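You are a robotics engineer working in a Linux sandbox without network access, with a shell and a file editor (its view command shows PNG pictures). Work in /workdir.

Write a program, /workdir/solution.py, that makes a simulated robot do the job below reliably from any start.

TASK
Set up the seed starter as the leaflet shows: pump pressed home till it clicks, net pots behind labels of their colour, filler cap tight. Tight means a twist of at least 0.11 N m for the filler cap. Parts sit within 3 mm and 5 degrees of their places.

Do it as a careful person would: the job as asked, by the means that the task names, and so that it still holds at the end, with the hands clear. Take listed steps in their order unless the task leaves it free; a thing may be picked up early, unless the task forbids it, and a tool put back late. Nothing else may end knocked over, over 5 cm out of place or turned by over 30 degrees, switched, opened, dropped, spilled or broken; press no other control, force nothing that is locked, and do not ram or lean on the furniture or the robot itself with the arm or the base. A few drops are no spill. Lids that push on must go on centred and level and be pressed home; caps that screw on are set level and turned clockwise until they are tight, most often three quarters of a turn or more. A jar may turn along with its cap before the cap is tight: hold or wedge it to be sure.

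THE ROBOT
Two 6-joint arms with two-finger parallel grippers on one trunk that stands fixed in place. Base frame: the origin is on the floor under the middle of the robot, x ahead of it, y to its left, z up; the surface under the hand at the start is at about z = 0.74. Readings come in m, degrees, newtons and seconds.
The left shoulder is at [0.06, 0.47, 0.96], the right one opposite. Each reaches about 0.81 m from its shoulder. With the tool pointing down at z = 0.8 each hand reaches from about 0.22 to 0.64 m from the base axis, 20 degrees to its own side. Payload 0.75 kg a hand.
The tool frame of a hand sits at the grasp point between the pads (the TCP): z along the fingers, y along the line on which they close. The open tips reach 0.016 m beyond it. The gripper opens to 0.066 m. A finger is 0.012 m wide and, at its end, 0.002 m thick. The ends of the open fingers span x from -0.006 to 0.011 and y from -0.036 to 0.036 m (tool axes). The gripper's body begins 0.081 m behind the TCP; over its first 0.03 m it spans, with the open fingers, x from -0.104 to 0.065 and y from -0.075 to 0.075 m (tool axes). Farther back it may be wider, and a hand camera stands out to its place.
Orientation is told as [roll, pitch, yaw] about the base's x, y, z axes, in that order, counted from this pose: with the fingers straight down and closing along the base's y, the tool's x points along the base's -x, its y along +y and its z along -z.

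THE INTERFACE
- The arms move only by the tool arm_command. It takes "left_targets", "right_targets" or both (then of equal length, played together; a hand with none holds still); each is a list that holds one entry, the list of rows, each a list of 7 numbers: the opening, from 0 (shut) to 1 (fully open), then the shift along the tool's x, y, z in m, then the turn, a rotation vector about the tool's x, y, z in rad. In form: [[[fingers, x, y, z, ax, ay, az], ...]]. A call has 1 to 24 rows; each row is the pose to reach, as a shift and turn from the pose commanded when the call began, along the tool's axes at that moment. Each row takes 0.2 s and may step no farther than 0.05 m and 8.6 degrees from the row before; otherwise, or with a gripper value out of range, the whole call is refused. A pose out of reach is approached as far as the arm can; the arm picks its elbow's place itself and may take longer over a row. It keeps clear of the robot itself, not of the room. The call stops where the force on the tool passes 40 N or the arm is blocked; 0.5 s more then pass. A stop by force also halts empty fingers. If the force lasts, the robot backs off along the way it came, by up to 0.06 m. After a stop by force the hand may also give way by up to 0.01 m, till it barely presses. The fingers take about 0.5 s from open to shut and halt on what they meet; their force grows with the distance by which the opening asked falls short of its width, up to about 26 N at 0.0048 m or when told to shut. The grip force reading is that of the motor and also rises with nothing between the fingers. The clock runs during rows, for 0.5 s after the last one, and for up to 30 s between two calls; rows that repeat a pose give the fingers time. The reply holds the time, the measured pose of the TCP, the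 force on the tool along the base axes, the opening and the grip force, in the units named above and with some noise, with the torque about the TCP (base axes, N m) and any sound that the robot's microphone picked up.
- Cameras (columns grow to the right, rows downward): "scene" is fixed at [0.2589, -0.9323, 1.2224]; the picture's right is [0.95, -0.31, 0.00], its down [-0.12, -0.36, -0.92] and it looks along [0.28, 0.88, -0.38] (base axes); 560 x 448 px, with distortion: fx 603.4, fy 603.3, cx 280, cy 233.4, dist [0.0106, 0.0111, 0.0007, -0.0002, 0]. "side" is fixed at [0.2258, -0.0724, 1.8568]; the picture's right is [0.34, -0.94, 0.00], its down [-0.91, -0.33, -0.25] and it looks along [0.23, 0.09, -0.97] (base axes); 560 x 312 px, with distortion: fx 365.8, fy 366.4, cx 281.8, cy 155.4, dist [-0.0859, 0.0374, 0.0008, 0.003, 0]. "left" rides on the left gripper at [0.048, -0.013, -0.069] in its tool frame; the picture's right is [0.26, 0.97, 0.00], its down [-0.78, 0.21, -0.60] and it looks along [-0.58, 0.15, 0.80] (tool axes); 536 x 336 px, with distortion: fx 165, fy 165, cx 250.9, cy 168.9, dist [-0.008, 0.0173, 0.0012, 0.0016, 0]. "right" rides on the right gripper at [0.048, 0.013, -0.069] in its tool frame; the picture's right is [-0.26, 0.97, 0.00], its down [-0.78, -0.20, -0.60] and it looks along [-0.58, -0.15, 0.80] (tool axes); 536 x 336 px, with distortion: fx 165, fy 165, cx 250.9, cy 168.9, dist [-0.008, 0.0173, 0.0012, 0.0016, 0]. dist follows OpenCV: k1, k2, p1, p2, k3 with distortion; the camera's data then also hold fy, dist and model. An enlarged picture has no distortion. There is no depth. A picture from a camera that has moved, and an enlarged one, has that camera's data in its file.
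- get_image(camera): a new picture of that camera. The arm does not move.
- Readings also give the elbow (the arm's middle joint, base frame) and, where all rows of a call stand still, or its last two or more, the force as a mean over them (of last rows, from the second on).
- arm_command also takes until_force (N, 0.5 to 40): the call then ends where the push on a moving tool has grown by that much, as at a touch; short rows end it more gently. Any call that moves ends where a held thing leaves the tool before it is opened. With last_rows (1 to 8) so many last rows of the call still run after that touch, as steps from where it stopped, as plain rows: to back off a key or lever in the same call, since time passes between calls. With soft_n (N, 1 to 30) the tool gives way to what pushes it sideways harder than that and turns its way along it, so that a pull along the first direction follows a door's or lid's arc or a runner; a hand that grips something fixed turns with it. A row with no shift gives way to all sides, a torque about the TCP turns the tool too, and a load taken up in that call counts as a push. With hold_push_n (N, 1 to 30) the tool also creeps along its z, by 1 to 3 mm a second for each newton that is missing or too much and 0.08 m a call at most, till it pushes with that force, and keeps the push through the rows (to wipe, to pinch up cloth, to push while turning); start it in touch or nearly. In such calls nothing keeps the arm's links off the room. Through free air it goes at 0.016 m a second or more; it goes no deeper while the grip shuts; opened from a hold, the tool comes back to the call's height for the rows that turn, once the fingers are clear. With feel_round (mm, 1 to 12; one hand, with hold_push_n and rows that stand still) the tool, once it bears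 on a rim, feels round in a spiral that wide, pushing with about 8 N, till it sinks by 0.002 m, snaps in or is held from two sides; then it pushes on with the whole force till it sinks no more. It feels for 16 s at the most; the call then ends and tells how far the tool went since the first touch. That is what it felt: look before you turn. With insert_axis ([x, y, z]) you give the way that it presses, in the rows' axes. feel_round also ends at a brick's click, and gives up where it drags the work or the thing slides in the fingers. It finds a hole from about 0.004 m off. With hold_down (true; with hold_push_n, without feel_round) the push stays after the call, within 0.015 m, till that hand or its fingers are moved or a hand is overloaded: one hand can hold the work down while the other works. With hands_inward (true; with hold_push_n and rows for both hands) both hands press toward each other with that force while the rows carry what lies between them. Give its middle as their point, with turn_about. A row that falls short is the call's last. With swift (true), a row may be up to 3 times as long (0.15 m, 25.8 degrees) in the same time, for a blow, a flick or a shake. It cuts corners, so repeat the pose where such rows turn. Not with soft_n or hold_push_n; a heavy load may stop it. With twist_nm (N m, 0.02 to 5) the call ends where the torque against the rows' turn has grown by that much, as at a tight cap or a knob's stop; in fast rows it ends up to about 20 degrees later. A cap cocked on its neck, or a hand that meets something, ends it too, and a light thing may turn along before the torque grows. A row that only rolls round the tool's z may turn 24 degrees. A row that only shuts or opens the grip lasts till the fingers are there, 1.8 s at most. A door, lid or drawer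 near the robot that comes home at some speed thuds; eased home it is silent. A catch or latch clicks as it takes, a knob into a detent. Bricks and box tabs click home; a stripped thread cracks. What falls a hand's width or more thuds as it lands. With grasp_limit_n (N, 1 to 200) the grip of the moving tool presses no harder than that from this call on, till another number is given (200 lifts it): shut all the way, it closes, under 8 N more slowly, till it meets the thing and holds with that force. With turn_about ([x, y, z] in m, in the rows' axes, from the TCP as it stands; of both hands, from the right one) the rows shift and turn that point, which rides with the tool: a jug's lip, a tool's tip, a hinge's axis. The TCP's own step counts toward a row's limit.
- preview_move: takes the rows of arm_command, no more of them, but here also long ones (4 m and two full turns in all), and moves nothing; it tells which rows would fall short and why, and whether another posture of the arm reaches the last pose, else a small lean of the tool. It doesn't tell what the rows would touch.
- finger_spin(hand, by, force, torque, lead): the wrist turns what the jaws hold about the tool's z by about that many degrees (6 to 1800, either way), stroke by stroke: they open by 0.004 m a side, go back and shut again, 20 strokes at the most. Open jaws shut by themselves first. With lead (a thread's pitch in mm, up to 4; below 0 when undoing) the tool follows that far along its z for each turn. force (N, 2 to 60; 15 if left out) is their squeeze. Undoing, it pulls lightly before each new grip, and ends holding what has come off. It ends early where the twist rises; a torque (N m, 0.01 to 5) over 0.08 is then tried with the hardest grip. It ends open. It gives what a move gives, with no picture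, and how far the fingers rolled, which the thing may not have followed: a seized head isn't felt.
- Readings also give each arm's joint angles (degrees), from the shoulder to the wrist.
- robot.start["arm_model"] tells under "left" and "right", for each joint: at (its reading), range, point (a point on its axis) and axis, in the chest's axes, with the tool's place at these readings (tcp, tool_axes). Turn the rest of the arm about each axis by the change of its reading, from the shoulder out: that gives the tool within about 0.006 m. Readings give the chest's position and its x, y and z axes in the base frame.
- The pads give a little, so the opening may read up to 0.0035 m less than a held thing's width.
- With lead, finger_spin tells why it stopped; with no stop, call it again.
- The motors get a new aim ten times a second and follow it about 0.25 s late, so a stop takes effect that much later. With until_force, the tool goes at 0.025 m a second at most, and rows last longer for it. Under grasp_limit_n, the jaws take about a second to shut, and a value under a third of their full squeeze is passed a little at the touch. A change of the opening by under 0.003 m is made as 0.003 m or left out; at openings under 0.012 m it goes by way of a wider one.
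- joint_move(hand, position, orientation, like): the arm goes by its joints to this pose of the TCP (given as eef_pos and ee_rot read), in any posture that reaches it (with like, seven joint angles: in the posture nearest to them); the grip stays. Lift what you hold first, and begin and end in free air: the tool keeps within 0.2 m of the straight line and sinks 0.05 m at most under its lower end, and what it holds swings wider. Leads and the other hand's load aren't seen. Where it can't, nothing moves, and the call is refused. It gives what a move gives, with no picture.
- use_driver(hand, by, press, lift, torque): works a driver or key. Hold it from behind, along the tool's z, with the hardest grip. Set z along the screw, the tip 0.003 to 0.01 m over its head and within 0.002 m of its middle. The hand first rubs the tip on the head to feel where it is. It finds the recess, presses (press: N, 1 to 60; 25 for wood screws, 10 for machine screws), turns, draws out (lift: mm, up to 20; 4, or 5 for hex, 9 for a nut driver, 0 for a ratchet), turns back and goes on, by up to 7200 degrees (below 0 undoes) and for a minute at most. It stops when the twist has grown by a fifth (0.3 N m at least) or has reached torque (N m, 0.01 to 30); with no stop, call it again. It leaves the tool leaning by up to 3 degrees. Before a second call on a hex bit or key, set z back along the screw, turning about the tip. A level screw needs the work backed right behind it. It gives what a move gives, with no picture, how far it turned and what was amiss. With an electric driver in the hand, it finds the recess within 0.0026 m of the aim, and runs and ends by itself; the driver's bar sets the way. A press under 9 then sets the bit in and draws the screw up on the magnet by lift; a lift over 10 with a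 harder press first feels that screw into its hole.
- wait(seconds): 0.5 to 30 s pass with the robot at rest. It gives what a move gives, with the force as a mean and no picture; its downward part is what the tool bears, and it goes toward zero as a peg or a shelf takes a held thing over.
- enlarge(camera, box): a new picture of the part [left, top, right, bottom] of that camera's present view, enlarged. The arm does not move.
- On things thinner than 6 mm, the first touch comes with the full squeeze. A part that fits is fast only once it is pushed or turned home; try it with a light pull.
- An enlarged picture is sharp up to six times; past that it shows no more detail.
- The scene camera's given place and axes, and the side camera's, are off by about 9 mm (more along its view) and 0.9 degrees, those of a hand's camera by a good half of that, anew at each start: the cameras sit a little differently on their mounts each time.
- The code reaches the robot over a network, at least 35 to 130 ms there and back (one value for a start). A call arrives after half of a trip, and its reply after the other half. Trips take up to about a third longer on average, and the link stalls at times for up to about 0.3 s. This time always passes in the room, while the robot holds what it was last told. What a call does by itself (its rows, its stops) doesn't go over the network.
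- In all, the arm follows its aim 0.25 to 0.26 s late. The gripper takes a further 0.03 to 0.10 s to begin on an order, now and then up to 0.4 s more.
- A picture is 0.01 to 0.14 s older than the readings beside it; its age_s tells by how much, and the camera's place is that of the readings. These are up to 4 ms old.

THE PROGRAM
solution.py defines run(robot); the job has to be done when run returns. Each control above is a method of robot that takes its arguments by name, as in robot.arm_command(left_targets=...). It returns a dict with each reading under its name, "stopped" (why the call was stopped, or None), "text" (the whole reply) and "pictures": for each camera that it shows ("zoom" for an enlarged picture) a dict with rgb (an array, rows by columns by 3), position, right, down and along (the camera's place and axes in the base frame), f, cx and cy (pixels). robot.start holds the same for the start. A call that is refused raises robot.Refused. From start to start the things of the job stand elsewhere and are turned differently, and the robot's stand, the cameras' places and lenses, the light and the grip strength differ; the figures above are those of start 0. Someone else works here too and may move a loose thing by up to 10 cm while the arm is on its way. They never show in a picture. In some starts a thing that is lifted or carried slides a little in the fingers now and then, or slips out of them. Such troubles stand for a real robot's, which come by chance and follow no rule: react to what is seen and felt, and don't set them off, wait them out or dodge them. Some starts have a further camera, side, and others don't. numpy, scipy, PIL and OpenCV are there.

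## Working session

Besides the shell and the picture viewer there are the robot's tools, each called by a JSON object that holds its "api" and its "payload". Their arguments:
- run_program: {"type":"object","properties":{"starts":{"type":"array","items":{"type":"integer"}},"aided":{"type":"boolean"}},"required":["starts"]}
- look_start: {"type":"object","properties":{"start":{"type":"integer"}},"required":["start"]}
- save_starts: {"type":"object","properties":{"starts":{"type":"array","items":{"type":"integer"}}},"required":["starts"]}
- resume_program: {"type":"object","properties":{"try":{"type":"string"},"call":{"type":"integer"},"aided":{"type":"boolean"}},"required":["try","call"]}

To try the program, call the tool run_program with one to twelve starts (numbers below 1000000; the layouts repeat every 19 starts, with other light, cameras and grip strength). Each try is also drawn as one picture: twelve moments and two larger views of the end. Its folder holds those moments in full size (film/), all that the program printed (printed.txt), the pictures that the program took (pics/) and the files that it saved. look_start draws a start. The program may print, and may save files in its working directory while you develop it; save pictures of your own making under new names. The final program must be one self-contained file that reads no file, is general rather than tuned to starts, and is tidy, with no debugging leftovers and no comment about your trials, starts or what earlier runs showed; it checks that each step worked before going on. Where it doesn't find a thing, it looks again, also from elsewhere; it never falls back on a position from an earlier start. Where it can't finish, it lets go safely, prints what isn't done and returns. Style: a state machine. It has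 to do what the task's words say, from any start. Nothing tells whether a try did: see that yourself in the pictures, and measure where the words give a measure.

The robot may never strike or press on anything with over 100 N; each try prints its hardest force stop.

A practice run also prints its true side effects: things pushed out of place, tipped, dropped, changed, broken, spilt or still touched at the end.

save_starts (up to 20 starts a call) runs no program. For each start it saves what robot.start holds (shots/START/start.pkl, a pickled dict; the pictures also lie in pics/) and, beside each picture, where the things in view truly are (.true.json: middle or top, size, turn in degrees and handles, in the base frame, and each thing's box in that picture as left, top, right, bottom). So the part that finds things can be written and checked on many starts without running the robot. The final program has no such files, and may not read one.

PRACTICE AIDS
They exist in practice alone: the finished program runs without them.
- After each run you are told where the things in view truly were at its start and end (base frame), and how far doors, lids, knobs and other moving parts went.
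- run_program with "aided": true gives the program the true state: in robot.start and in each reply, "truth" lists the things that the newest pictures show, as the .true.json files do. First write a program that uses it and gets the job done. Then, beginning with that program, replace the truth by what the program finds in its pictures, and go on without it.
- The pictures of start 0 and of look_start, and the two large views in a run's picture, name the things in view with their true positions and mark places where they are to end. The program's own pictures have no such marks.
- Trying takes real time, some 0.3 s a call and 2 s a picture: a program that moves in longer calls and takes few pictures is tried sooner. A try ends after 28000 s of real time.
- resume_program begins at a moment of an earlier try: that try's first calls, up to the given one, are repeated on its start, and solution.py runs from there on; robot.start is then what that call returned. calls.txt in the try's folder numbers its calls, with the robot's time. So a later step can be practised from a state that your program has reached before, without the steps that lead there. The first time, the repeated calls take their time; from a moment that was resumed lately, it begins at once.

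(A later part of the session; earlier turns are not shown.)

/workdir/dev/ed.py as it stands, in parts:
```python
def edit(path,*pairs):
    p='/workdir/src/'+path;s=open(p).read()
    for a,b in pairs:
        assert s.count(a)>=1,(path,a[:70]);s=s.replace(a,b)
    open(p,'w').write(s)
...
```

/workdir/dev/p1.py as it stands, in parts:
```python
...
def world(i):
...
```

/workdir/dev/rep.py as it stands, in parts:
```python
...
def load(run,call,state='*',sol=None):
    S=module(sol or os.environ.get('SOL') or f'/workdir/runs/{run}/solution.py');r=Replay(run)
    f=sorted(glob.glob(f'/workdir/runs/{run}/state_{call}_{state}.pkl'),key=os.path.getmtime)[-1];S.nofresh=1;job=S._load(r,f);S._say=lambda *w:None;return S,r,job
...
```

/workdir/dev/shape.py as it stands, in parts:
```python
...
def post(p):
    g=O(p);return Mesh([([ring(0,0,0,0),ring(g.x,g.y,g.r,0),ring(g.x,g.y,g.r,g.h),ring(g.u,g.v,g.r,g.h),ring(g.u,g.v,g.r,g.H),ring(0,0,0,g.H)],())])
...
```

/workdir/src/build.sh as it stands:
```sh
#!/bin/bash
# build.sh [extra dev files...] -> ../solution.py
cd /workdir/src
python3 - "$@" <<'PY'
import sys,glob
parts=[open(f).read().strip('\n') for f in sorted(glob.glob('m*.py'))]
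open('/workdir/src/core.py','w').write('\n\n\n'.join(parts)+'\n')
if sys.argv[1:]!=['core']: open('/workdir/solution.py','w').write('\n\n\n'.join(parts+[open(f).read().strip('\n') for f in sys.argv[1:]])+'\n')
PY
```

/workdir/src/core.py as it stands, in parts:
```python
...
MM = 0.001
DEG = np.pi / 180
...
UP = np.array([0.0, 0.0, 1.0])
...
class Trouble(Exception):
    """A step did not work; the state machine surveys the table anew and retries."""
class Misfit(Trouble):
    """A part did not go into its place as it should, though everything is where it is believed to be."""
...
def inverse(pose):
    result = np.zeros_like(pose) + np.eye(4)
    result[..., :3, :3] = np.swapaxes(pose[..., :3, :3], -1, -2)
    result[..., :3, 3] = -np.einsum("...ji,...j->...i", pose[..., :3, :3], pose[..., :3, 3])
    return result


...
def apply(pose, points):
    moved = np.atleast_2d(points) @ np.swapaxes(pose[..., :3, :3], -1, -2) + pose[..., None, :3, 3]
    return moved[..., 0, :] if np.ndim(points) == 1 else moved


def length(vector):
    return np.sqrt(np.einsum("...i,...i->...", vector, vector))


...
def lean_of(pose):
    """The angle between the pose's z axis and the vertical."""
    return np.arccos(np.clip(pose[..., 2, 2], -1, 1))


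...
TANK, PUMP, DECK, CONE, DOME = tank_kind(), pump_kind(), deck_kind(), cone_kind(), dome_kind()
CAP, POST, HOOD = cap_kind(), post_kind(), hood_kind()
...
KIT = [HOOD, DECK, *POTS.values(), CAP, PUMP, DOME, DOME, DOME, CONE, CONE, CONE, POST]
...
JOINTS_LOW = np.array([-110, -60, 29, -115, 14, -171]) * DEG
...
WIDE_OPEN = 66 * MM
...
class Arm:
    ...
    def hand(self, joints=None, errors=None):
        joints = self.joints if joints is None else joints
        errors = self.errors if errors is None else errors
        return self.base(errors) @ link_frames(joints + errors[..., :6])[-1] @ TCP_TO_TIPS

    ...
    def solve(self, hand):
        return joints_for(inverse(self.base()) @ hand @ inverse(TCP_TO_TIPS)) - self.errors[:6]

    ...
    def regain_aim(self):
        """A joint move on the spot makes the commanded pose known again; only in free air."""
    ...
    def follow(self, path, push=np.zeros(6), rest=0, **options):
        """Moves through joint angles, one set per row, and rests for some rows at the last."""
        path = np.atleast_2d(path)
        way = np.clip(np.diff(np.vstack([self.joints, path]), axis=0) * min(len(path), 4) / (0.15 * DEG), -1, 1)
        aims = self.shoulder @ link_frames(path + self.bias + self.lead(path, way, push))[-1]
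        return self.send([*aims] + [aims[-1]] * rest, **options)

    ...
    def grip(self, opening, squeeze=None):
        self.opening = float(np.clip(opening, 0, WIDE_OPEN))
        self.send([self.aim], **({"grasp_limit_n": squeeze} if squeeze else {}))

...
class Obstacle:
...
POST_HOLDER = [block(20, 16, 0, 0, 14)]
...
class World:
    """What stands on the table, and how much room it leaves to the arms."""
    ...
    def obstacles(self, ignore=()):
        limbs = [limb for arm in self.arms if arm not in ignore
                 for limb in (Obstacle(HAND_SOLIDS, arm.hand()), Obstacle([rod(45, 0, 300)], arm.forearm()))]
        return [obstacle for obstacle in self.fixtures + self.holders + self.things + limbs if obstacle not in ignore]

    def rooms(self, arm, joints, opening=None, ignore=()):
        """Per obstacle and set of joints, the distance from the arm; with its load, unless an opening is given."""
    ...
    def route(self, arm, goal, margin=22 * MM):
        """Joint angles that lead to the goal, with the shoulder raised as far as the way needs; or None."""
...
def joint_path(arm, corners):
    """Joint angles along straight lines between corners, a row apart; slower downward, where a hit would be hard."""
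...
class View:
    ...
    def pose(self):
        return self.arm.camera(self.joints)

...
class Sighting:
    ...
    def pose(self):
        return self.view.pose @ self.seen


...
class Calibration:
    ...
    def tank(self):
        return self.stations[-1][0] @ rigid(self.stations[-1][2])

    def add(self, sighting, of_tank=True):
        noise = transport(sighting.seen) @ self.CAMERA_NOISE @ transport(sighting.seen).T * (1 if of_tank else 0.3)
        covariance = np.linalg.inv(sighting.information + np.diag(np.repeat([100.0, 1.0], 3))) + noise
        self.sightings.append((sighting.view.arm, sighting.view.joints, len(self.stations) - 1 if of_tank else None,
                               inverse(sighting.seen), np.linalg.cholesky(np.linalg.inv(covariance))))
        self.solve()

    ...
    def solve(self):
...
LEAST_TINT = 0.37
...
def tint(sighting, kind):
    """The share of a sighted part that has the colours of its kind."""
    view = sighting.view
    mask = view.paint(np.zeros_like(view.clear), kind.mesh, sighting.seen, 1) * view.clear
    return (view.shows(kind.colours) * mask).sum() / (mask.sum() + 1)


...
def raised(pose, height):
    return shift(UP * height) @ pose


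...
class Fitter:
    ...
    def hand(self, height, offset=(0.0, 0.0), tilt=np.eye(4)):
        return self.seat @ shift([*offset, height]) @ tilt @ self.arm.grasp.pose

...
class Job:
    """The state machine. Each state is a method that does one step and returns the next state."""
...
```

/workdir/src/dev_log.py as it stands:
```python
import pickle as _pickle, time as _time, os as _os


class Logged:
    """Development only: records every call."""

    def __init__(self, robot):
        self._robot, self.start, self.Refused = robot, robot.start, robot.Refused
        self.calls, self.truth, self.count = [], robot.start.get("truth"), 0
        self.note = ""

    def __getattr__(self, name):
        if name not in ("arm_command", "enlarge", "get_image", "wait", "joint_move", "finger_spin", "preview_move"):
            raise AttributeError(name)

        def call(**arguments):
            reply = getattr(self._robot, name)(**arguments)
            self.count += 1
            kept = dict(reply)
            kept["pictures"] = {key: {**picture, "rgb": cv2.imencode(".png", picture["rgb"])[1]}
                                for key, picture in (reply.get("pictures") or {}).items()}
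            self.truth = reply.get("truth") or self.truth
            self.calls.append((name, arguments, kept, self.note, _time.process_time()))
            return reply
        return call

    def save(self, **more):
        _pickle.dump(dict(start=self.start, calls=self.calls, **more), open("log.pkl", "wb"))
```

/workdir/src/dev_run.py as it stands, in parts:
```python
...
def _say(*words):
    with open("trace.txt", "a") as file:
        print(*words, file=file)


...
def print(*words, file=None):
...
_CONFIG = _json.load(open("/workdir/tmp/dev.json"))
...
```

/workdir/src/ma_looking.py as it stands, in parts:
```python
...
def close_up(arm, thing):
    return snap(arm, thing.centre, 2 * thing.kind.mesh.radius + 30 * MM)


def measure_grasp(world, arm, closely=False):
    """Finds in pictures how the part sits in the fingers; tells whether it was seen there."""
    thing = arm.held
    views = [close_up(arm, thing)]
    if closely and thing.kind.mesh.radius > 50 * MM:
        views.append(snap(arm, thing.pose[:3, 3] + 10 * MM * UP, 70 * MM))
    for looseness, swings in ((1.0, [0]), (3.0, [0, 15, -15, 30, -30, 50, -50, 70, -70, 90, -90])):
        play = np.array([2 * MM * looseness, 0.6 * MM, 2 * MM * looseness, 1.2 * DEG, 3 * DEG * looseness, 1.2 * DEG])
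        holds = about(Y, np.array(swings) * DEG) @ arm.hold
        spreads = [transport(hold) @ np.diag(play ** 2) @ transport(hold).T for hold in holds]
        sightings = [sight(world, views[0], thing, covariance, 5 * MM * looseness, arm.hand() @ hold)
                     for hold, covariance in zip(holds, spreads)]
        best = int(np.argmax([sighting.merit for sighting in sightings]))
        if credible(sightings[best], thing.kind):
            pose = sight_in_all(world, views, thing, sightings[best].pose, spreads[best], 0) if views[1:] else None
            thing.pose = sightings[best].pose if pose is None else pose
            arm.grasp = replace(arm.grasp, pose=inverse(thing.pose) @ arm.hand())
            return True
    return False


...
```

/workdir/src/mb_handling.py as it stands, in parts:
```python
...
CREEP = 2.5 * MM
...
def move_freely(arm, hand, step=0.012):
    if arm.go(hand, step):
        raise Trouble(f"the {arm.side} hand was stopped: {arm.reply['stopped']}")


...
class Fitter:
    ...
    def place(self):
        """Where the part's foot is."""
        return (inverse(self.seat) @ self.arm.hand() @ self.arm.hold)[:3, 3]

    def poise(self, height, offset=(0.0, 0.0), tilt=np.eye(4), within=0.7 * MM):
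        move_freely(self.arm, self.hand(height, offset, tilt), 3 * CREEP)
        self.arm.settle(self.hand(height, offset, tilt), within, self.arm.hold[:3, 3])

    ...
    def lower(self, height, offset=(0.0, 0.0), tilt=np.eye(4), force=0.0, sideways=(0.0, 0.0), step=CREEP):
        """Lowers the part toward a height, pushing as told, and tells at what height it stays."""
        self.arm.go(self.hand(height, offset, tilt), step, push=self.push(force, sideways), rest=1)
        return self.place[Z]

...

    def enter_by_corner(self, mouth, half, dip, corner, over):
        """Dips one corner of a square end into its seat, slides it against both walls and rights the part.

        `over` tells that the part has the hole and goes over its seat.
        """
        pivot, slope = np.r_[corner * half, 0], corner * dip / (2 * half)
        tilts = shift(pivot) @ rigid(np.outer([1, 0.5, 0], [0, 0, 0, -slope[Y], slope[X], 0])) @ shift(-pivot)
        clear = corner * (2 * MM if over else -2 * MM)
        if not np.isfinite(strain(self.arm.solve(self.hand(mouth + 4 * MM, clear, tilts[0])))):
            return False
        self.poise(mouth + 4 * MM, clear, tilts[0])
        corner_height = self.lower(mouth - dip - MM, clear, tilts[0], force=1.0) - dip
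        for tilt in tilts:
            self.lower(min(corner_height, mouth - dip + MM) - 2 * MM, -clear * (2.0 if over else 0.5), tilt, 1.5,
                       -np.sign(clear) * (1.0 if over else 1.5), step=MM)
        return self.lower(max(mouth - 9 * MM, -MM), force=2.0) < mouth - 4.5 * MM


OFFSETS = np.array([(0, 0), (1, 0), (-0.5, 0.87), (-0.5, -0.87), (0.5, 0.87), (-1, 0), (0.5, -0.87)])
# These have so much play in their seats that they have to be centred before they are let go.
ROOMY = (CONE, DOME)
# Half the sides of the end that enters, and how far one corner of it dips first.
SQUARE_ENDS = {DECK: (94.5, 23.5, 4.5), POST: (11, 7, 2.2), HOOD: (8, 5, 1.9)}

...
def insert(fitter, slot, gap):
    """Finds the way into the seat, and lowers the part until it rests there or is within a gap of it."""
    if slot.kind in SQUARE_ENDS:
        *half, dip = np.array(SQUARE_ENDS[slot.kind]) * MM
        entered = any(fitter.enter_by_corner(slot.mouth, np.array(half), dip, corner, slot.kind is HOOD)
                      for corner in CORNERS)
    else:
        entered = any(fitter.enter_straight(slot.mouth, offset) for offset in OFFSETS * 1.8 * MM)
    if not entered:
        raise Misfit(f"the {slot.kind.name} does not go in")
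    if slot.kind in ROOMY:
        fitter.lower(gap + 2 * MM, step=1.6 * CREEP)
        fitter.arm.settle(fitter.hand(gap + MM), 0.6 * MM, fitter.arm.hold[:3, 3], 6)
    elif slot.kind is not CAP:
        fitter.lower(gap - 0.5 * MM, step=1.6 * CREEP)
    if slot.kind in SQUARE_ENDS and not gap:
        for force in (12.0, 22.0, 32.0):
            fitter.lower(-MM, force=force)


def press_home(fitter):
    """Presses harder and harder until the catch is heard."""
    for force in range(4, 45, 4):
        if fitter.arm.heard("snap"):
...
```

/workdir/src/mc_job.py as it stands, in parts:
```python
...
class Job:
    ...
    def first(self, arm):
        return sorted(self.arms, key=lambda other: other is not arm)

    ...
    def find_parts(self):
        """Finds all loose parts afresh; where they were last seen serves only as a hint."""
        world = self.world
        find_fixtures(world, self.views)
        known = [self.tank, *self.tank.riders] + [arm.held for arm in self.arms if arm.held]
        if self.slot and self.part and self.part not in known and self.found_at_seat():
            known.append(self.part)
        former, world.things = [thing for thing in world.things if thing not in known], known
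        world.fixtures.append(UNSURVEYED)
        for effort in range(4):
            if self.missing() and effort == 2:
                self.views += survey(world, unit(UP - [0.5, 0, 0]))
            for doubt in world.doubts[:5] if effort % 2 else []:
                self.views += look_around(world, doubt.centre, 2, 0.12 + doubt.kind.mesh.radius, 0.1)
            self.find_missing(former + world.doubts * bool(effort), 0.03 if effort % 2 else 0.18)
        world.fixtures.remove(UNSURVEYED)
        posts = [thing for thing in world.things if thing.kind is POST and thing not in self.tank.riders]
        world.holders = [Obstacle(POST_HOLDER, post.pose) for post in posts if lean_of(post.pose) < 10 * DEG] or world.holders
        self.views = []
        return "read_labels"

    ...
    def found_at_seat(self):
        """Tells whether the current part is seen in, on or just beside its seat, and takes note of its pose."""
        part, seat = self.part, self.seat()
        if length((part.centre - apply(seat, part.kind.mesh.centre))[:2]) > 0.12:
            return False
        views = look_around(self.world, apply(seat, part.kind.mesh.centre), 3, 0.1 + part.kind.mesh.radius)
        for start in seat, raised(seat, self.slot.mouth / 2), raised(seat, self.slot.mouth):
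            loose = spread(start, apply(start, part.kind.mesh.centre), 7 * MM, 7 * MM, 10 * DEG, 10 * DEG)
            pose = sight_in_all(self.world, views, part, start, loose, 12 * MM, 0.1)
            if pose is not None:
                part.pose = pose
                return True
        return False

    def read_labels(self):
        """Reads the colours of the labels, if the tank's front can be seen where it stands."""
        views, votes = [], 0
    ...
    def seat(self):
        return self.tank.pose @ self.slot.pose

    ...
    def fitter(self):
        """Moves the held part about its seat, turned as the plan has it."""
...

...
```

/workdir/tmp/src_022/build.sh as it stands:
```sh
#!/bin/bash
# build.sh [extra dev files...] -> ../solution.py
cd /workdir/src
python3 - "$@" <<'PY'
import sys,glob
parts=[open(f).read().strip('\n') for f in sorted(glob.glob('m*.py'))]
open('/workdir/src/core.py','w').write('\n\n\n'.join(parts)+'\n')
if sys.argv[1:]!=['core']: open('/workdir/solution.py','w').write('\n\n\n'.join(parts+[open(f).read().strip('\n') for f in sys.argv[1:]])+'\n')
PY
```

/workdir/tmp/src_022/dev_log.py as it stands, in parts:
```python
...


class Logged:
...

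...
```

```bash
cd /workdir; dev/tw 023_start61 720 835 | head -60; grep -n -i -E "hood" runs/023_start61/printed.txt | head; python3 - <<'E'
import pickle
L=pickle.load(open('/workdir/runs/023_start61/log.pkl','rb'))
last=None
for i,c in enumerate(L['calls']):
    for t in c[2].get('truth') or []:
        if t['name']=='lamp hood':
            s=(t['centre'],t['yaw'],t['tilt'],t['foot_top_z'])
            if s!=last and i>700: print(i+1,s)
            last=s
E
```

```text
#725 t1008 plan lamp hood 
#725 t1008 pick lamp hood right lean 9 w22 cost 1.4
     sight #728 lamp hood m0.83 s0.53 t1.00 [-0.1  0.2  0.3] [ 0.3 -0.1  0.1]
     sight #734 lamp hood m0.79 s0.36 t1.00 [ 0.3 -0.4 -0.4] [-0.3 -0.2 -0. ]
     grasp True [-0.3 -0.1  0.3] [ 0.1 -0.3  0. ] w 21.9
  TROUBLE pick: the right hand was stopped: stopped in row 6 (right hand): the held thing left the tool; the commanded pose is now
#735 t1018 recover lamp hood 
#737 t1020 survey_table lamp hood 
#788 t1071 find_tank lamp hood 
#818 t1125 find_parts lamp hood 
#818 t1125 read_labels lamp hood 
#818 t1125 next_part lamp hood 
#818 t1125 plan lamp hood 
#818 t1125 pick lamp hood right lean 20 w22 cost 1.7
     sight #823 lamp hood m0.81 s0.54 t1.00 [ 0.2 -0.1 -0.1] [-0.1  0.4 -0.1]
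     sight #828 lamp hood m0.70 s0.36 t1.00 [0.1 0.  0. ] [-0.1 -0.1  0.4]
     grasp True [-0.3  0.1  0.1] [-0.1 -0.1 -0.4] w 21.9
#829 t1143 plan lamp hood 
#829 t1143 carry lamp hood right lean 20 w22 cost 0.8
  TROUBLE carry: the right arm was stopped on its way: stopped in row 5 (right hand): the held thing left the tool; the commanded 
#831 t1150 recover lamp hood 
#833 t1151 survey_table lamp hood 
712 ([0.604, -0.36, 0.762], -52.0, 1, [0.75, 0.774])
715 ([0.605, -0.359, 0.787], -52.0, 1, [0.774, 0.799])
716 ([0.504, -0.294, 0.819], 172.0, 8, [0.792, 0.845])
717 ([0.482, -0.302, 0.786], 149.0, 1, [0.773, 0.799])
718 ([0.481, -0.302, 0.786], 149.0, 1, [0.773, 0.799])
720 ([0.478, -0.304, 0.767], 150.0, 1, [0.754, 0.779])
721 ([0.479, -0.304, 0.76], 150.0, 0, [0.748, 0.772])
722 ([0.478, -0.304, 0.76], 150.0, 0, [0.748, 0.772])
723 ([0.478, -0.304, 0.759], 150.0, 0, [0.748, 0.771])
732 ([0.478, -0.304, 0.76], 150.0, 0, [0.748, 0.771])
735 ([0.477, -0.307, 0.759], 150.0, 0, [0.748, 0.771])
826 ([0.477, -0.307, 0.76], 150.0, 0, [0.748, 0.771])
829 ([0.476, -0.307, 0.783], 150.0, 0, [0.771, 0.796])
830 ([0.337, -0.025, 1.017], -104.0, 6, [0.995, 1.039])
831 ([0.224, 0.007, 0.797], -90.0, 66, [0.743, 0.85])
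832 ([0.225, 0.01, 0.792], -90.0, 62, [0.74, 0.844])
```

View /workdir/runs/023_start61/film/11_1832s.png

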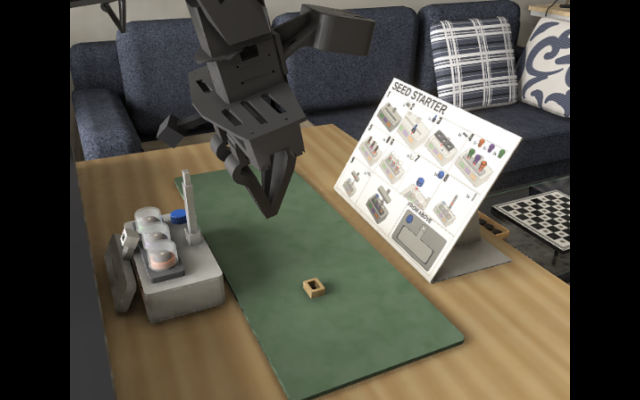

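```bash
cd /workdir; dev/tw 023_start71 780 800 | cut -c1-110 | head -40; cd dev; cat > w8.py <<'E'
import rep,numpy as np
S,r,job=rep.load('023_start71',868,'carry')
w=job.world;m=job.move;arm=m.arm
goal=arm.solve(S.raised(m.pose,m.berth.rise)@arm.grasp.pose)
names=[getattr(getattr(o,'kind',None),'name',None) or str(np.round(o.pose[:3,3],2)) for o in w.obstacles((arm,arm.held))]
print(arm.side,arm.joints/S.DEG,goal/S.DEG, arm.hand()[:3,3], [ (a.side,a.joints/S.DEG) for a in w.arms])
for lift in np.array([0,8,19,35])*S.DEG:
    ends=[arm.joints,goal];up=[e-np.eye(6)[1]*np.clip(e[1]-S.JOINTS_LOW[1],0,lift) for e in ends]
    p=S.joint_path(arm,[ends[0],*up,ends[1]]);R=w.rooms(arm,p)
    print(round(lift/S.DEG),len(p),(R.min(0)*1000).round(), names[R.min(1).argmin()])
E
./L w8.py
```

```text
#785 t1168 next_part filler cap 
#785 t1168 plan lamp post 
#785 t1168 pick lamp post right lean 15 w14 cost 0.9
     sight #788 lamp post m0.80 s1.00 t0.89 [-0.4 -1.3  0.4] [-1.   0.1 -0.4]
     sight #794 lamp post m0.63 s0.36 t0.69 [-0.3  1.4 -0.4] [-1.4 -0.2 -0.6]
     grasp True [-1.3  0.3  0.8] [0.4 1.4 0.6] w 12.9
#795 t1182 plan lamp post 
#795 t1182 carry lamp post right lean 16 w14 cost 0.2
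     sight #800 lamp post m0.45 s0.34 t0.69 [ 0.2 -0.1  0.8] [ 2.1 -0.2  0.4]
     sight #800 lamp post m0.40 s0.34 t0.69 [ 0.1 -2.2 -1.1] [ 4.5 -0.3  0.3]
     sight #800 lamp post m0.36 s0.46 t0.75 [ 0.4 -3.8  2.3] [ 6.3 -1.  -0.2]
     sight #800 lamp post m0.36 s0.36 t0.66 [ 0.4 -3.3 -0.9] [-1.9  0.1 -0.4]
     sight #800 lamp post m0.26 s0.54 t0.75 [ -0.9  -3.7 -12.6] [19.7  4.9 -3.7]
     sight #800 lamp post m0.23 s0.28 t0.57 [-0.1 -0.2 -0.2] [-6.1 -0.7 -0.3]
     sight #800 lamp post m0.16 s0.42 t0.94 [ 0.   1.3 -1.9] [-4.3 -0.3  0.2]
     sight #800 lamp post m0.17 s0.71 t0.87 [-0.6 -1.5 -3.5] [-1.  -1.7 -1.8]
     sight #800 lamp post m0.21 s0.42 t0.92 [  0.2 -10.4  -1.8] [14.6  0.4 -1.3]
     sight #800 lamp post m0.39 s0.41 t0.97 [ 0.6 -3.3  6.4] [ 3.  -0.1  1.4]
     sight #800 lamp post m0.15 s0.35 t0.98 [ 0.1 -0.1  0.9] [ 3.6 -0.1  0.1]
     sight #800 lamp post m0.29 s0.36 t0.98 [-0.2  2.3 -6.9] [ 3.9 -0.1 -0.3]
     grasp False [0. 0. 0.] [0. 0. 0.] w 12.9
  TROUBLE carry: the lamp post is not seen in the fingers
#800 t1190 recover lamp post 
right [ -0.1  -24.89 104.7    0.17  84.99  -0.5 ] [ 64.88  26.26  78.59   7.23  60.23 -30.34] [ 0.33 -0.47  1.1 ] [('left', array([-57.16,  34.39,  62.  ,  -3.29,  80.69, -17.72])), ('right', array([ -0.1 , -24.89, 104.7 ,   0.17,  84.99,  -0.5 ]))]
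0 26 [ -3.  -6.   6.  21.  39.  50.  50.  50.  50.  50.  50.  50.  50.  50.  50.  50.  50.  42.  26.  10.  -5. -22. -31. -32. -40. -29.] [0.33 0.03 0.93]
8 33 [ -3.  -7. -30. -19.  -8.   2.  39.  50.  50.  50.  50.  50.  50.  50.  50.  50.  50.  50.  50.  50.  32.  14.   0.  -7. -11. -20. -25. -20. -21. -34. -40. -37. -29.] [0.33 0.03 0.93]
19 41 [ -3. -11. -36. -33. -31. -28. -25. -24. -22. -21. -16. -10.  -3.   5.  50.  50.  50.  50.  50.  50.  50.  50.  30.  12.  -0. -11. -20. -21.  -4.  -2.  -1.  -3.  -6. -11. -17. -20. -21.
 -34. -40. -37. -29.] [0.33 0.03 0.93]
35 52 [ -3. -13. -36. -32. -30. -32. -35. -42. -35. -29. -24. -19. -14. -10.  -6.  -3.  -0.   2.   4.   5.  50.  50.  50.  50.  50.  50.  38.   4.   0.  -5.  -6.  -7.  -6.  -5.  -2.   2.   3.
   0.  -2.  -4.  -3.  -1.  -3.  -6. -11. -17. -20. -21. -34. -40. -37. -29.] [0. 0. 0.]
```

```bash
cd /workdir/dev; ./L rep.py 023_start71 793 798 799
```

```text
Traceback (most recent call last):
  File "/workdir/dev/rep.py", line 37, in <module>
    p=r.L['calls'][c-1-r.first][2]['pictures']['zoom'];im=cv2.imdecode(p['rgb'],1)
      ~~~~~~~~~~~~~~~~~~~~~~~~~~~~~~~~~~~~~~~~^^^^^^^^
KeyError: 'zoom'
```

```bash
cd /workdir/dev; cat >> w8.py <<'E'
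obs=w.obstacles((arm,arm.held))
for o,n,d in zip(obs,names,R[:,0]):
    if d<.049: print(n,round(d*1000),o.pose[:3,3],np.array(o.solids)[:,:6])
print(arm.held.pose, arm.hold, len(w.fixtures))
E
./L w8.py | tail -22; ./L rep.py 023_start71 794 800; cd ..; dev/tw 023_start71 801 990 | grep -v sight | head -30
```

```text
right [ -0.1  -24.89 104.7    0.17  84.99  -0.5 ] [ 64.88  26.26  78.59   7.23  60.23 -30.34] [ 0.33 -0.47  1.1 ] [('left', array([-57.16,  34.39,  62.  ,  -3.29,  80.69, -17.72])), ('right', array([ -0.1 , -24.89, 104.7 ,   0.17,  84.99,  -0.5 ]))]
0 26 [ -3.  -6.   6.  21.  39.  50.  50.  50.  50.  50.  50.  50.  50.  50.  50.  50.  50.  42.  26.  10.  -5. -22. -31. -32. -40. -29.] [0.33 0.03 0.93]
8 33 [ -3.  -7. -30. -19.  -8.   2.  39.  50.  50.  50.  50.  50.  50.  50.  50.  50.  50.  50.  50.  50.  32.  14.   0.  -7. -11. -20. -25. -20. -21. -34. -40. -37. -29.] [0.33 0.03 0.93]
19 41 [ -3. -11. -36. -33. -31. -28. -25. -24. -22. -21. -16. -10.  -3.   5.  50.  50.  50.  50.  50.  50.  50.  50.  30.  12.  -0. -11. -20. -21.  -4.  -2.  -1.  -3.  -6. -11. -17. -20. -21.
 -34. -40. -37. -29.] [0.33 0.03 0.93]
35 52 [ -3. -13. -36. -32. -30. -32. -35. -42. -35. -29. -24. -19. -14. -10.  -6.  -3.  -0.   2.   4.   5.  50.  50.  50.  50.  50.  50.  38.   4.   0.  -5.  -6.  -7.  -6.  -5.  -2.   2.   3.
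   0.  -2.  -4.  -3.  -1.  -3.  -6. -11. -17. -20. -21. -34. -40. -37. -29.] [0. 0. 0.]
[ 0.33 -0.47  1.03] -3 [ 0.33 -0.47  1.03] [[0.   0.   0.01 0.02 0.02 0.01]]
[[ 1.    0.05  0.02  0.33]
 [-0.05  1.   -0.02 -0.47]
 [-0.03  0.02  1.    1.03]
 [ 0.    0.    0.    1.  ]] [[-0.96 -0.01 -0.28  0.02]
 [-0.01  1.    0.   -0.  ]
 [ 0.28  0.01 -0.96  0.07]
 [ 0.    0.    0.    1.  ]] 4
#801 t1193 survey_table lamp post 
#854 t1260 find_tank lamp post 
#868 t1291 find_parts lamp post 
#868 t1291 read_labels lamp post 
#868 t1291 next_part lamp post 
#868 t1291 plan lamp post 
#868 t1291 carry lamp post right lean 16 w14 cost 0.2
  TROUBLE carry: no free way for the right arm
#869 t1297 recover lamp post 
#872 t1302 survey_table lamp post 
#922 t1355 find_tank lamp post 
#936 t1385 find_parts lamp post 
#936 t1385 read_labels lamp post 
#936 t1385 next_part lamp post 
#936 t1385 plan lamp post 
#936 t1385 carry lamp post right lean 16 w14 cost 0.2
  TROUBLE carry: no free way for the right arm
#937 t1391 recover lamp post 
#940 t1396 survey_table lamp post 
#990 t1450 find_tank lamp post 
  TROUBLE find_tank: no free way for the right arm
#990 t1450 recover lamp post 
#990 t1450 survey_table lamp post 
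  TROUBLE survey_table: no free way for the right arm
#990 t1450 recover lamp post 
#990 t1450 survey_table lamp post 
  TROUBLE survey_table: no free way for the right arm
#990 t1450 recover lamp post 
#990 t1450 survey_table lamp post 
  TROUBLE survey_table: no free way for the right arm
```

View /workdir/tmp/x.png

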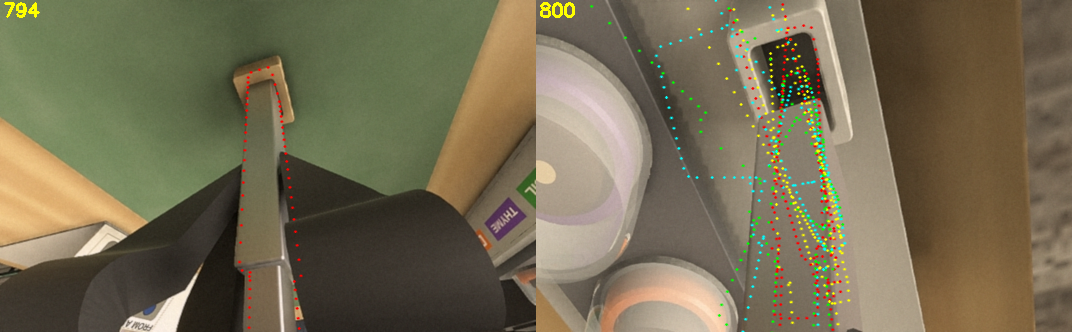

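```bash
cd /workdir; for k in "lamp hood" "deck "; do for r in runs/02[23]_*; do awk -v k="$k" '/^#/{p=($3=="fit" && index($0,k))} p&&/lower/' $r/trace.txt | sed 's/ *lower to//; s/.*-> \[//' | cut -d']' -f1 | tr -s ' ' | awk -v r=${r#runs/} '{a[NR]=$0} END{if(NR)print r, NR, a[1],"|",a[2],"|",a[3],"|",a[4],"|",a[5],"||",a[NR]}'; done; done
```

```text
022_start43 9  2. 2.3 23.1 | -4.7 -5.9 22.3 | -5.7 -6. 19.4 | -5.5 -6.1 17.7 | -0.7 -0.1 13.1 ||  0. -0.2 -0.1
022_start48 9  1.7 2.4 21.8 | -5. -5.3 21.6 | -6. -5.5 18.1 | -5.3 -6. 14.7 | 0.2 0.3 9.5 ||  0.1 0.7 -0.8
022_start50 9  1.8 2. 23.2 | -3.8 -5.7 22.5 | -5.4 -5.4 18.7 | -5.4 -5.6 17.5 |  0.5 -0. 11.8 ||  0.7 -0.6 -0.3
022_start51 9  0.9 1.9 22.6 | -5.9 -4.7 20.6 | -6. -5. 18.3 | -5.4 -5.2 16.3 | -0.5 -0.2 11.8 ||  0.5 0. -0.5
022_start54 9  2.6 1.8 22.3 | -5.6 -5.1 20.4 | -5.5 -5.5 19.3 | -5.5 -5.7 18.1 | -1.4 0.3 12.2 ||  0.2 0.2 -0.5
022_start55 9  2.4 1.8 21.9 | -4.1 -4.2 20.1 | -4.6 -5.6 18.6 | -5.4 -5.6 14.7 | -1. 0.7 11.3 || -0.4 0.2 -0.8
023_start57 9  1.8 2.6 22.9 | -5.4 -5.8 21.3 | -4.8 -6.4 19.1 | -3.9 -6.2 15.9 |  0.7 -2. 12.3 ||  1.3 -2. -2.1
023_start58 9  1.7 1.9 20.6 | -4.9 -3.1 20.7 | -4.8 -4.8 18.9 | -4.2 -5.6 14.3 | -0.2 -0.6 12.1 || 1. 1. 0.1
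023_start59 9  0.4 4.5 23.6 | -7.1 -2.8 25.1 | -6. -4.7 20.9 | -6.3 -5.6 18.9 | -2.3 1.4 14.5 || -0.5 0.4 -0.2
023_start66 9  0.9 2.6 25.6 | -5.4 -5.8 22.3 | -5.3 -5.8 17.9 | -4.4 -5.4 15.7 | -1.3 0.2 11.5 ||  0.1 -0.8 -1.7
023_start68 9  1.9 2.4 24.1 | -5.5 -7.1 21.4 | -6. -6.9 19.6 | -6.2 -7. 18.4 |  0.2 -0.4 11.  ||  1. -1.3 -1. 
022_start43 8 -3.4 -2.4 6.1 | 1.2 0.5 5.1 | 1.1 0.5 2.  | 1.1 0.9 0.7 | -0.5 -0.6 0.3 ||  0.6 -0.8 -0.5
022_start48 9 -1.7 -1.6 6.3 | 0.9 1.5 5.9 | 1. 1.2 2.4 | 1. 1.4 0.1 | 0.9 1.2 0.6 || -0. -0.2 -0.3
022_start50 8 -2. -2.2 6.1 | 0. 0.3 5.6 | 1.2 0.8 2.2 | 1.3 0.9 0.2 |  0.4 0.7 -0.  ||  0.2 0.8 -0.1
022_start51 9 -4.1 -2. 6.3 | 0.8 0.7 4.9 | 0.9 0.7 3.  | 1.1 0.8 0.3 | 0.2 0.3 0.3 || -0.3 -0.5 0.2
022_start54 8 -1.7 -2.1 6.8 | 0.9 0.7 6.  | 0.9 1.1 4.1 | 0.9 0.9 0.9 | 0.2 0.1 0.3 ||  0.2 -0.3 -0.4
022_start55 8 -2.3 -1. 5.6 | 0.9 0.8 4.1 | 1. 0.7 1.5 |  1. 1.1 -0.7 |  0.2 0.2 -0.9 ||  0.9 -0.1 -1.9
023_start57 9 -0.3 -2. 5.8 | 1.4 0.1 5.6 | 1.3 0.2 3.5 | 1.3 0.5 0.8 | 1. 0. 0. ||  1.1 -0. -0.1
023_start58 6 -1.1 -1.3 4.8 | 0.2 0.5 2.6 | 0.4 0.8 1.2 |  0.4 1.2 -0.1 |  0.7 -0.2 -0.1 || -0.1 -0.7 0.1
023_start59 9 -1.6 -1.8 6.  | 1.1 0.5 4.8 | 1.5 0.7 2.4 | 1.5 0.7 0.1 |  1.1 0.7 -0.1 || -0.5 -0. -0.1
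023_start61 6 -1. -2.2 3.9 | 0.2 0.7 2.7 | 1.1 0.6 0.9 |  1.2 0.7 -0.6 | -0.2 -0.3 -0.6 || -0.5 -0.5 1.8
023_start66 9 -1.4 -2. 6.  | 0.5 0.8 5.1 | 0.7 0.7 1.7 | 0.7 1.3 1.1 | 0.7 1.1 0.1 ||  0.6 1.2 -0.2
023_start68 6 -1.8 -1.6 6.  | 1.2 0.4 4.6 | 1.1 0.9 2.8 | 1.2 1.1 0.7 | 0.5 0.6 0.4 || 0.6 0. 1.3
023_start71 6 -2.5 -0.2 5.4 | 0.5 0.6 4.6 | 0.7 0.6 1.5 | 0.9 0.8 0.1 | 0.7 0.7 0.1 || -0.6 -0. 0.3
023_start72 9 -1.4 -2. 6.2 | 0.9 0.7 4.6 | 0.9 1. 2.3 |  1. 1.2 -0.2 | 0.8 1. 0.  ||  0.7 0.1 -0.3
```

```bash
cd /workdir; cat dev/ed.py; sed -n 120,175p src/dev_run.py; cat dev/go.sh; cat > tmp/e1.py <<'E'
import sys;sys.path.insert(0,'/workdir/dev');from ed import *
edit('/workdir/src/mb_handling.py',
('''    def enter_by_corner(self, mouth, half, dip, corner, over):
        """Dips one corner of a square end into its seat, slides it against both walls and rights the part.

        `over` tells that the part has the hole and goes over its seat.
        """
''','''    def feel_rim(self, mouth):
        """The height at which the part bears on the rim of its seat."""
        self.poise(mouth + 4 * MM, (4 * MM, 4 * MM), within=1.5 * MM)
        rim = self.lower(mouth - 6 * MM, (4 * MM, 4 * MM))
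        self.rise(6 * MM)
        return max(rim, mouth - 4 * MM)

    def rise(self, height):
        move_freely(self.arm, raised(self.arm.hand(), height), CREEP)

    def enter_by_corner(self, mouth, half, dip, sway, corner, over):
        """Dips one corner of a square end into its seat, slides it against both walls and rights the part.

        An end that goes aside by more than `sway` has missed the walls. `over` tells that the part
        has the hole and goes over its seat.
        """
'''),
('''                       -np.sign(clear) * (1.0 if over else 1.5), step=MM)
        return''','''                       -np.sign(clear) * (1.0 if over else 1.5), step=MM)
            if length(self.place[:2]) > sway:
                self.rise(8 * MM)
                return False
        return'''),
('''# Half the sides of the end that enters, and how far one corner of it dips first.
SQUARE_ENDS = {DECK: (94.5, 23.5, 4.5), POST: (11, 7, 2.2), HOOD: (8, 5, 1.9)}''',
'''# Half the sides of the end that enters, how far one corner of it dips first, and how far its seat may sway.
SQUARE_ENDS = {DECK: (94.5, 23.5, 4.5, 7), POST: (11, 7, 2.2, 6), HOOD: (8, 5, 1.9, 14)}'''),
('''        *half, dip = np.array(SQUARE_ENDS[slot.kind]) * MM
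        entered = any(fitter.enter_by_corner(slot.mouth, np.array(half), dip, corner, slot.kind is HOOD)
''','''        *half, dip, sway = np.array(SQUARE_ENDS[slot.kind]) * MM
        # The camera sees the post end on, and so tells the height of its foot poorly.
        mouth = fitter.feel_rim(slot.mouth) if slot.kind is POST else slot.mouth
        entered = any(fitter.enter_by_corner(mouth, np.array(half), dip, sway, corner, slot.kind is HOOD)
'''),
('''            fitter.lower(-MM, force=force)


def press_home''','''            fitter.lower(-MM, force=force)
    if fitter.place[Z] > gap + 9 * MM or length(fitter.place[:2]) > 8 * MM:
        raise Misfit(f"the {slot.kind.name} does not go home")


def press_home'''))
edit('/workdir/src/mc_job.py',
('''        posts = [thing for thing in world.things if thing.kind is POST and thing not in self.tank.riders]
        world.holders = [Obstacle(POST_HOLDER, post.pose) for post in posts if lean_of(post.pose) < 10 * DEG] or world.holders
''','''        posts = [thing.pose for thing in world.things if thing.kind is POST and thing not in known]
        world.holders = [Obstacle(POST_HOLDER, pose) for pose in posts if lean_of(pose) < 10 * DEG] or world.holders
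'''))
edit('/workdir/src/ma_looking.py',
('''    """Finds in pictures how the part sits in the fingers; tells whether it was seen there."""
    thing = arm.held
    views = [close_up(arm, thing)]
''','''    """Finds in pictures how the part sits in the fingers; tells whether it was seen there.

    Against a background of its own colour, a faint outline where the part is expected has to do.
    """
    thing, faint = arm.held, None
    views = [close_up(arm, thing)]
'''),
('''            return True
    return False
''','''            return True
        faint = faint or sightings[0]
    moved = length(apply(faint.pose, thing.kind.mesh.centre) - thing.centre)
    return faint.match > 0.6 * thing.kind.least_match and moved < 3 * MM and tint(faint, thing.kind) > LEAST_TINT
'''))
E
python3 tmp/e1.py
```

```text
def edit(path,*pairs):
    p='/workdir/src/'+path;s=open(p).read()
    for a,b in pairs:
        assert s.count(a)>=1,(path,a[:70]);s=s.replace(a,b)
    open(p,'w').write(s)
def between(path,start,end,new):
    p='/workdir/src/'+path;s=open(p).read();a=s.index(start);b=s.index(end,a+1) if end else len(s)
    open(p,'w').write(s[:a]+new+s[b:])
             "%s lean %d w%.0f cost %.1f" % (move.arm.side, 180 - lean_of(move.pose @ move.grip.pose) / DEG, move.grip.width / MM, move.cost)
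             if move and job.state in ("pick", "carry") else "")
        here = job.state + (" " + job.part.kind.name if job.part else "")
        if any(here.startswith(stop) for stop in config.get("stop", [])):
            return
        robot.note, state = here, job.state
        if state == "next_part" and config.get("only"):
            job.slots = [slot for slot in job.slots if any(word in slot.kind.name for word in config["only"])]
        job.step()
        if state == "check":
            _truth_line(job, robot)


def run(robot):
    cv2.setNumThreads(1)
    config = _CONFIG
    robot = Logged(robot)
    try:
        if robot.start["time"] > 0.3:
            job = _load(robot, config["resume"])
            robot.first = robot.count
            _say("resumed", config["resume"], robot.start["time"], max(arm.reply["time"] for arm in job.arms))
        else:
            job = Job(robot)
        if "experiment" in globals():
            experiment(job, robot)
        else:
            _drive(job, robot, config)
    except Exception:
        _say(_tb.format_exc(limit=-1) if "Trouble" in _tb.format_exc(limit=0) else _tb.format_exc(limit=-3))
    finally:
        import resource
        _say("RSS", resource.getrusage(resource.RUSAGE_SELF).ru_maxrss // 1024, "cpu", round(_time.process_time()))
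        robot.save(first=getattr(robot, "__dict__").get("first", 0))
#!/bin/bash
# go.sh STATEFILE 'stop1,stop2' [extra dev file]
cd /workdir
python3 - "$1" "$2" <<'PY'
import sys,json,glob
json.dump(dict(resume=(glob.glob('/workdir/runs/'+sys.argv[1]+'*')+[''])[0] if sys.argv[1] else '',stop=[s for s in sys.argv[2].split(',') if s],**json.loads(__import__('os').environ.get('OPT','{}')),only=[s for s in __import__('os').environ.get('ONLY','').split(',') if s]),open('/workdir/tmp/dev.json','w'));print(open('/workdir/tmp/dev.json').read())
PY
src/build.sh dev_log.py dev_run.py $3 && python3 -c "import solution"Traceback (most recent call last):
  File "/workdir/tmp/e1.py", line 2, in <module>
    edit('/workdir/src/mb_handling.py',
    ~~~~^^^^^^^^^^^^^^^^^^^^^^^^^^^^^^^
    ('''    def enter_by_corner(self, mouth, half, dip, corner, over):
    ^^^^^^^^^^^^^^^^^^^^^^^^^^^^^^^^^^^^^^^^^^^^^^^^^^^^^^^^^^^^^^^^^^
    ...<45 lines>...
    
    
    def press_home'''))
    ^^^^^^^^^^^^^^^^^^^
  File "/workdir/dev/ed.py", line 2, in edit
    p='/workdir/src/'+path;s=open(p).read()
                             ~~~~^^^
FileNotFoundError: [Errno 2] No such file or directory: '/workdir/src//workdir/src/mb_handling.py'
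```

```bash
cd /workdir; sed -i "s#/workdir/src/m#m#" tmp/e1.py; python3 tmp/e1.py; cat > src/dev_drop.py <<'E'
import os as _os, random as _random
_RNG = _random.Random(_os.getcwd())
_travel, _step, _DONE, _JOB = World.travel, Job.step, set(), []


def _dropping_travel(self, arm, goal):
    job = _JOB[0] if _JOB else None
    if job and arm.held and job.state == "carry" and job.move.berth.snug and id(job.slot) not in _DONE:
        _DONE.add(id(job.slot))
        if _RNG.random() < _CONFIG["drops"].get(arm.held.kind.name.split()[-1], 0):
            arm.regain_aim()
            path = self.route(arm, goal)
            centres = apply(arm.hand(path) @ arm.hold, arm.held.kind.mesh.centre)
            local = np.abs(apply(inverse(job.tank.pose), centres))
            over = np.flatnonzero((local[:, X] < 0.135) & (local[:, Y] < 0.075))
            k = max(1, int(_RNG.choice(list(over))) - 2)
            arm.follow(path[:k])
            arm.opening = min(arm.width + 12 * MM, WIDE_OPEN)
            arm.follow(path[k:k + 3] if k < len(path) else path[-1:], rest=2)
            arm.grip(0)
            _say("  DROPPED", arm.held.kind.name, "at", (apply(inverse(job.tank.pose), arm.held.centre) / MM).round())
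            raise Trouble("dropped")
    return _travel(self, arm, goal)


def _skipping_step(self):
    _JOB[:] = [self]
    state = self.state
    _step(self)
    if state == "search" and self.state != "next_part" and self.slot.kind not in (DECK, POST, HOOD):
        _say("  GIVEN UP", self.slot.kind.name)
        KIT.remove(self.slot.kind)
        self.slots = [slot for slot in self.slots if slot.thing or length((slot.pose - self.slot.pose)[:2, 3]) > MM
                      or slot.kind is DECK]
        self.part, self.state = None, "next_part"


World.travel, Job.step = _dropping_travel, _skipping_step
E
OPT='{"drops":{"pump":0.4,"deck":0.3,"pot":0.25,"cone":0.25,"dome":0.3,"cap":0.4,"post":0.5,"hood":0.8}}' dev/go.sh '' '' dev_drop.py
```

```text
{"resume": "", "stop": [], "drops": {"pump": 0.4, "deck": 0.3, "pot": 0.25, "cone": 0.25, "dome": 0.3, "cap": 0.4, "post": 0.5, "hood": 0.8}, "only": []}
```

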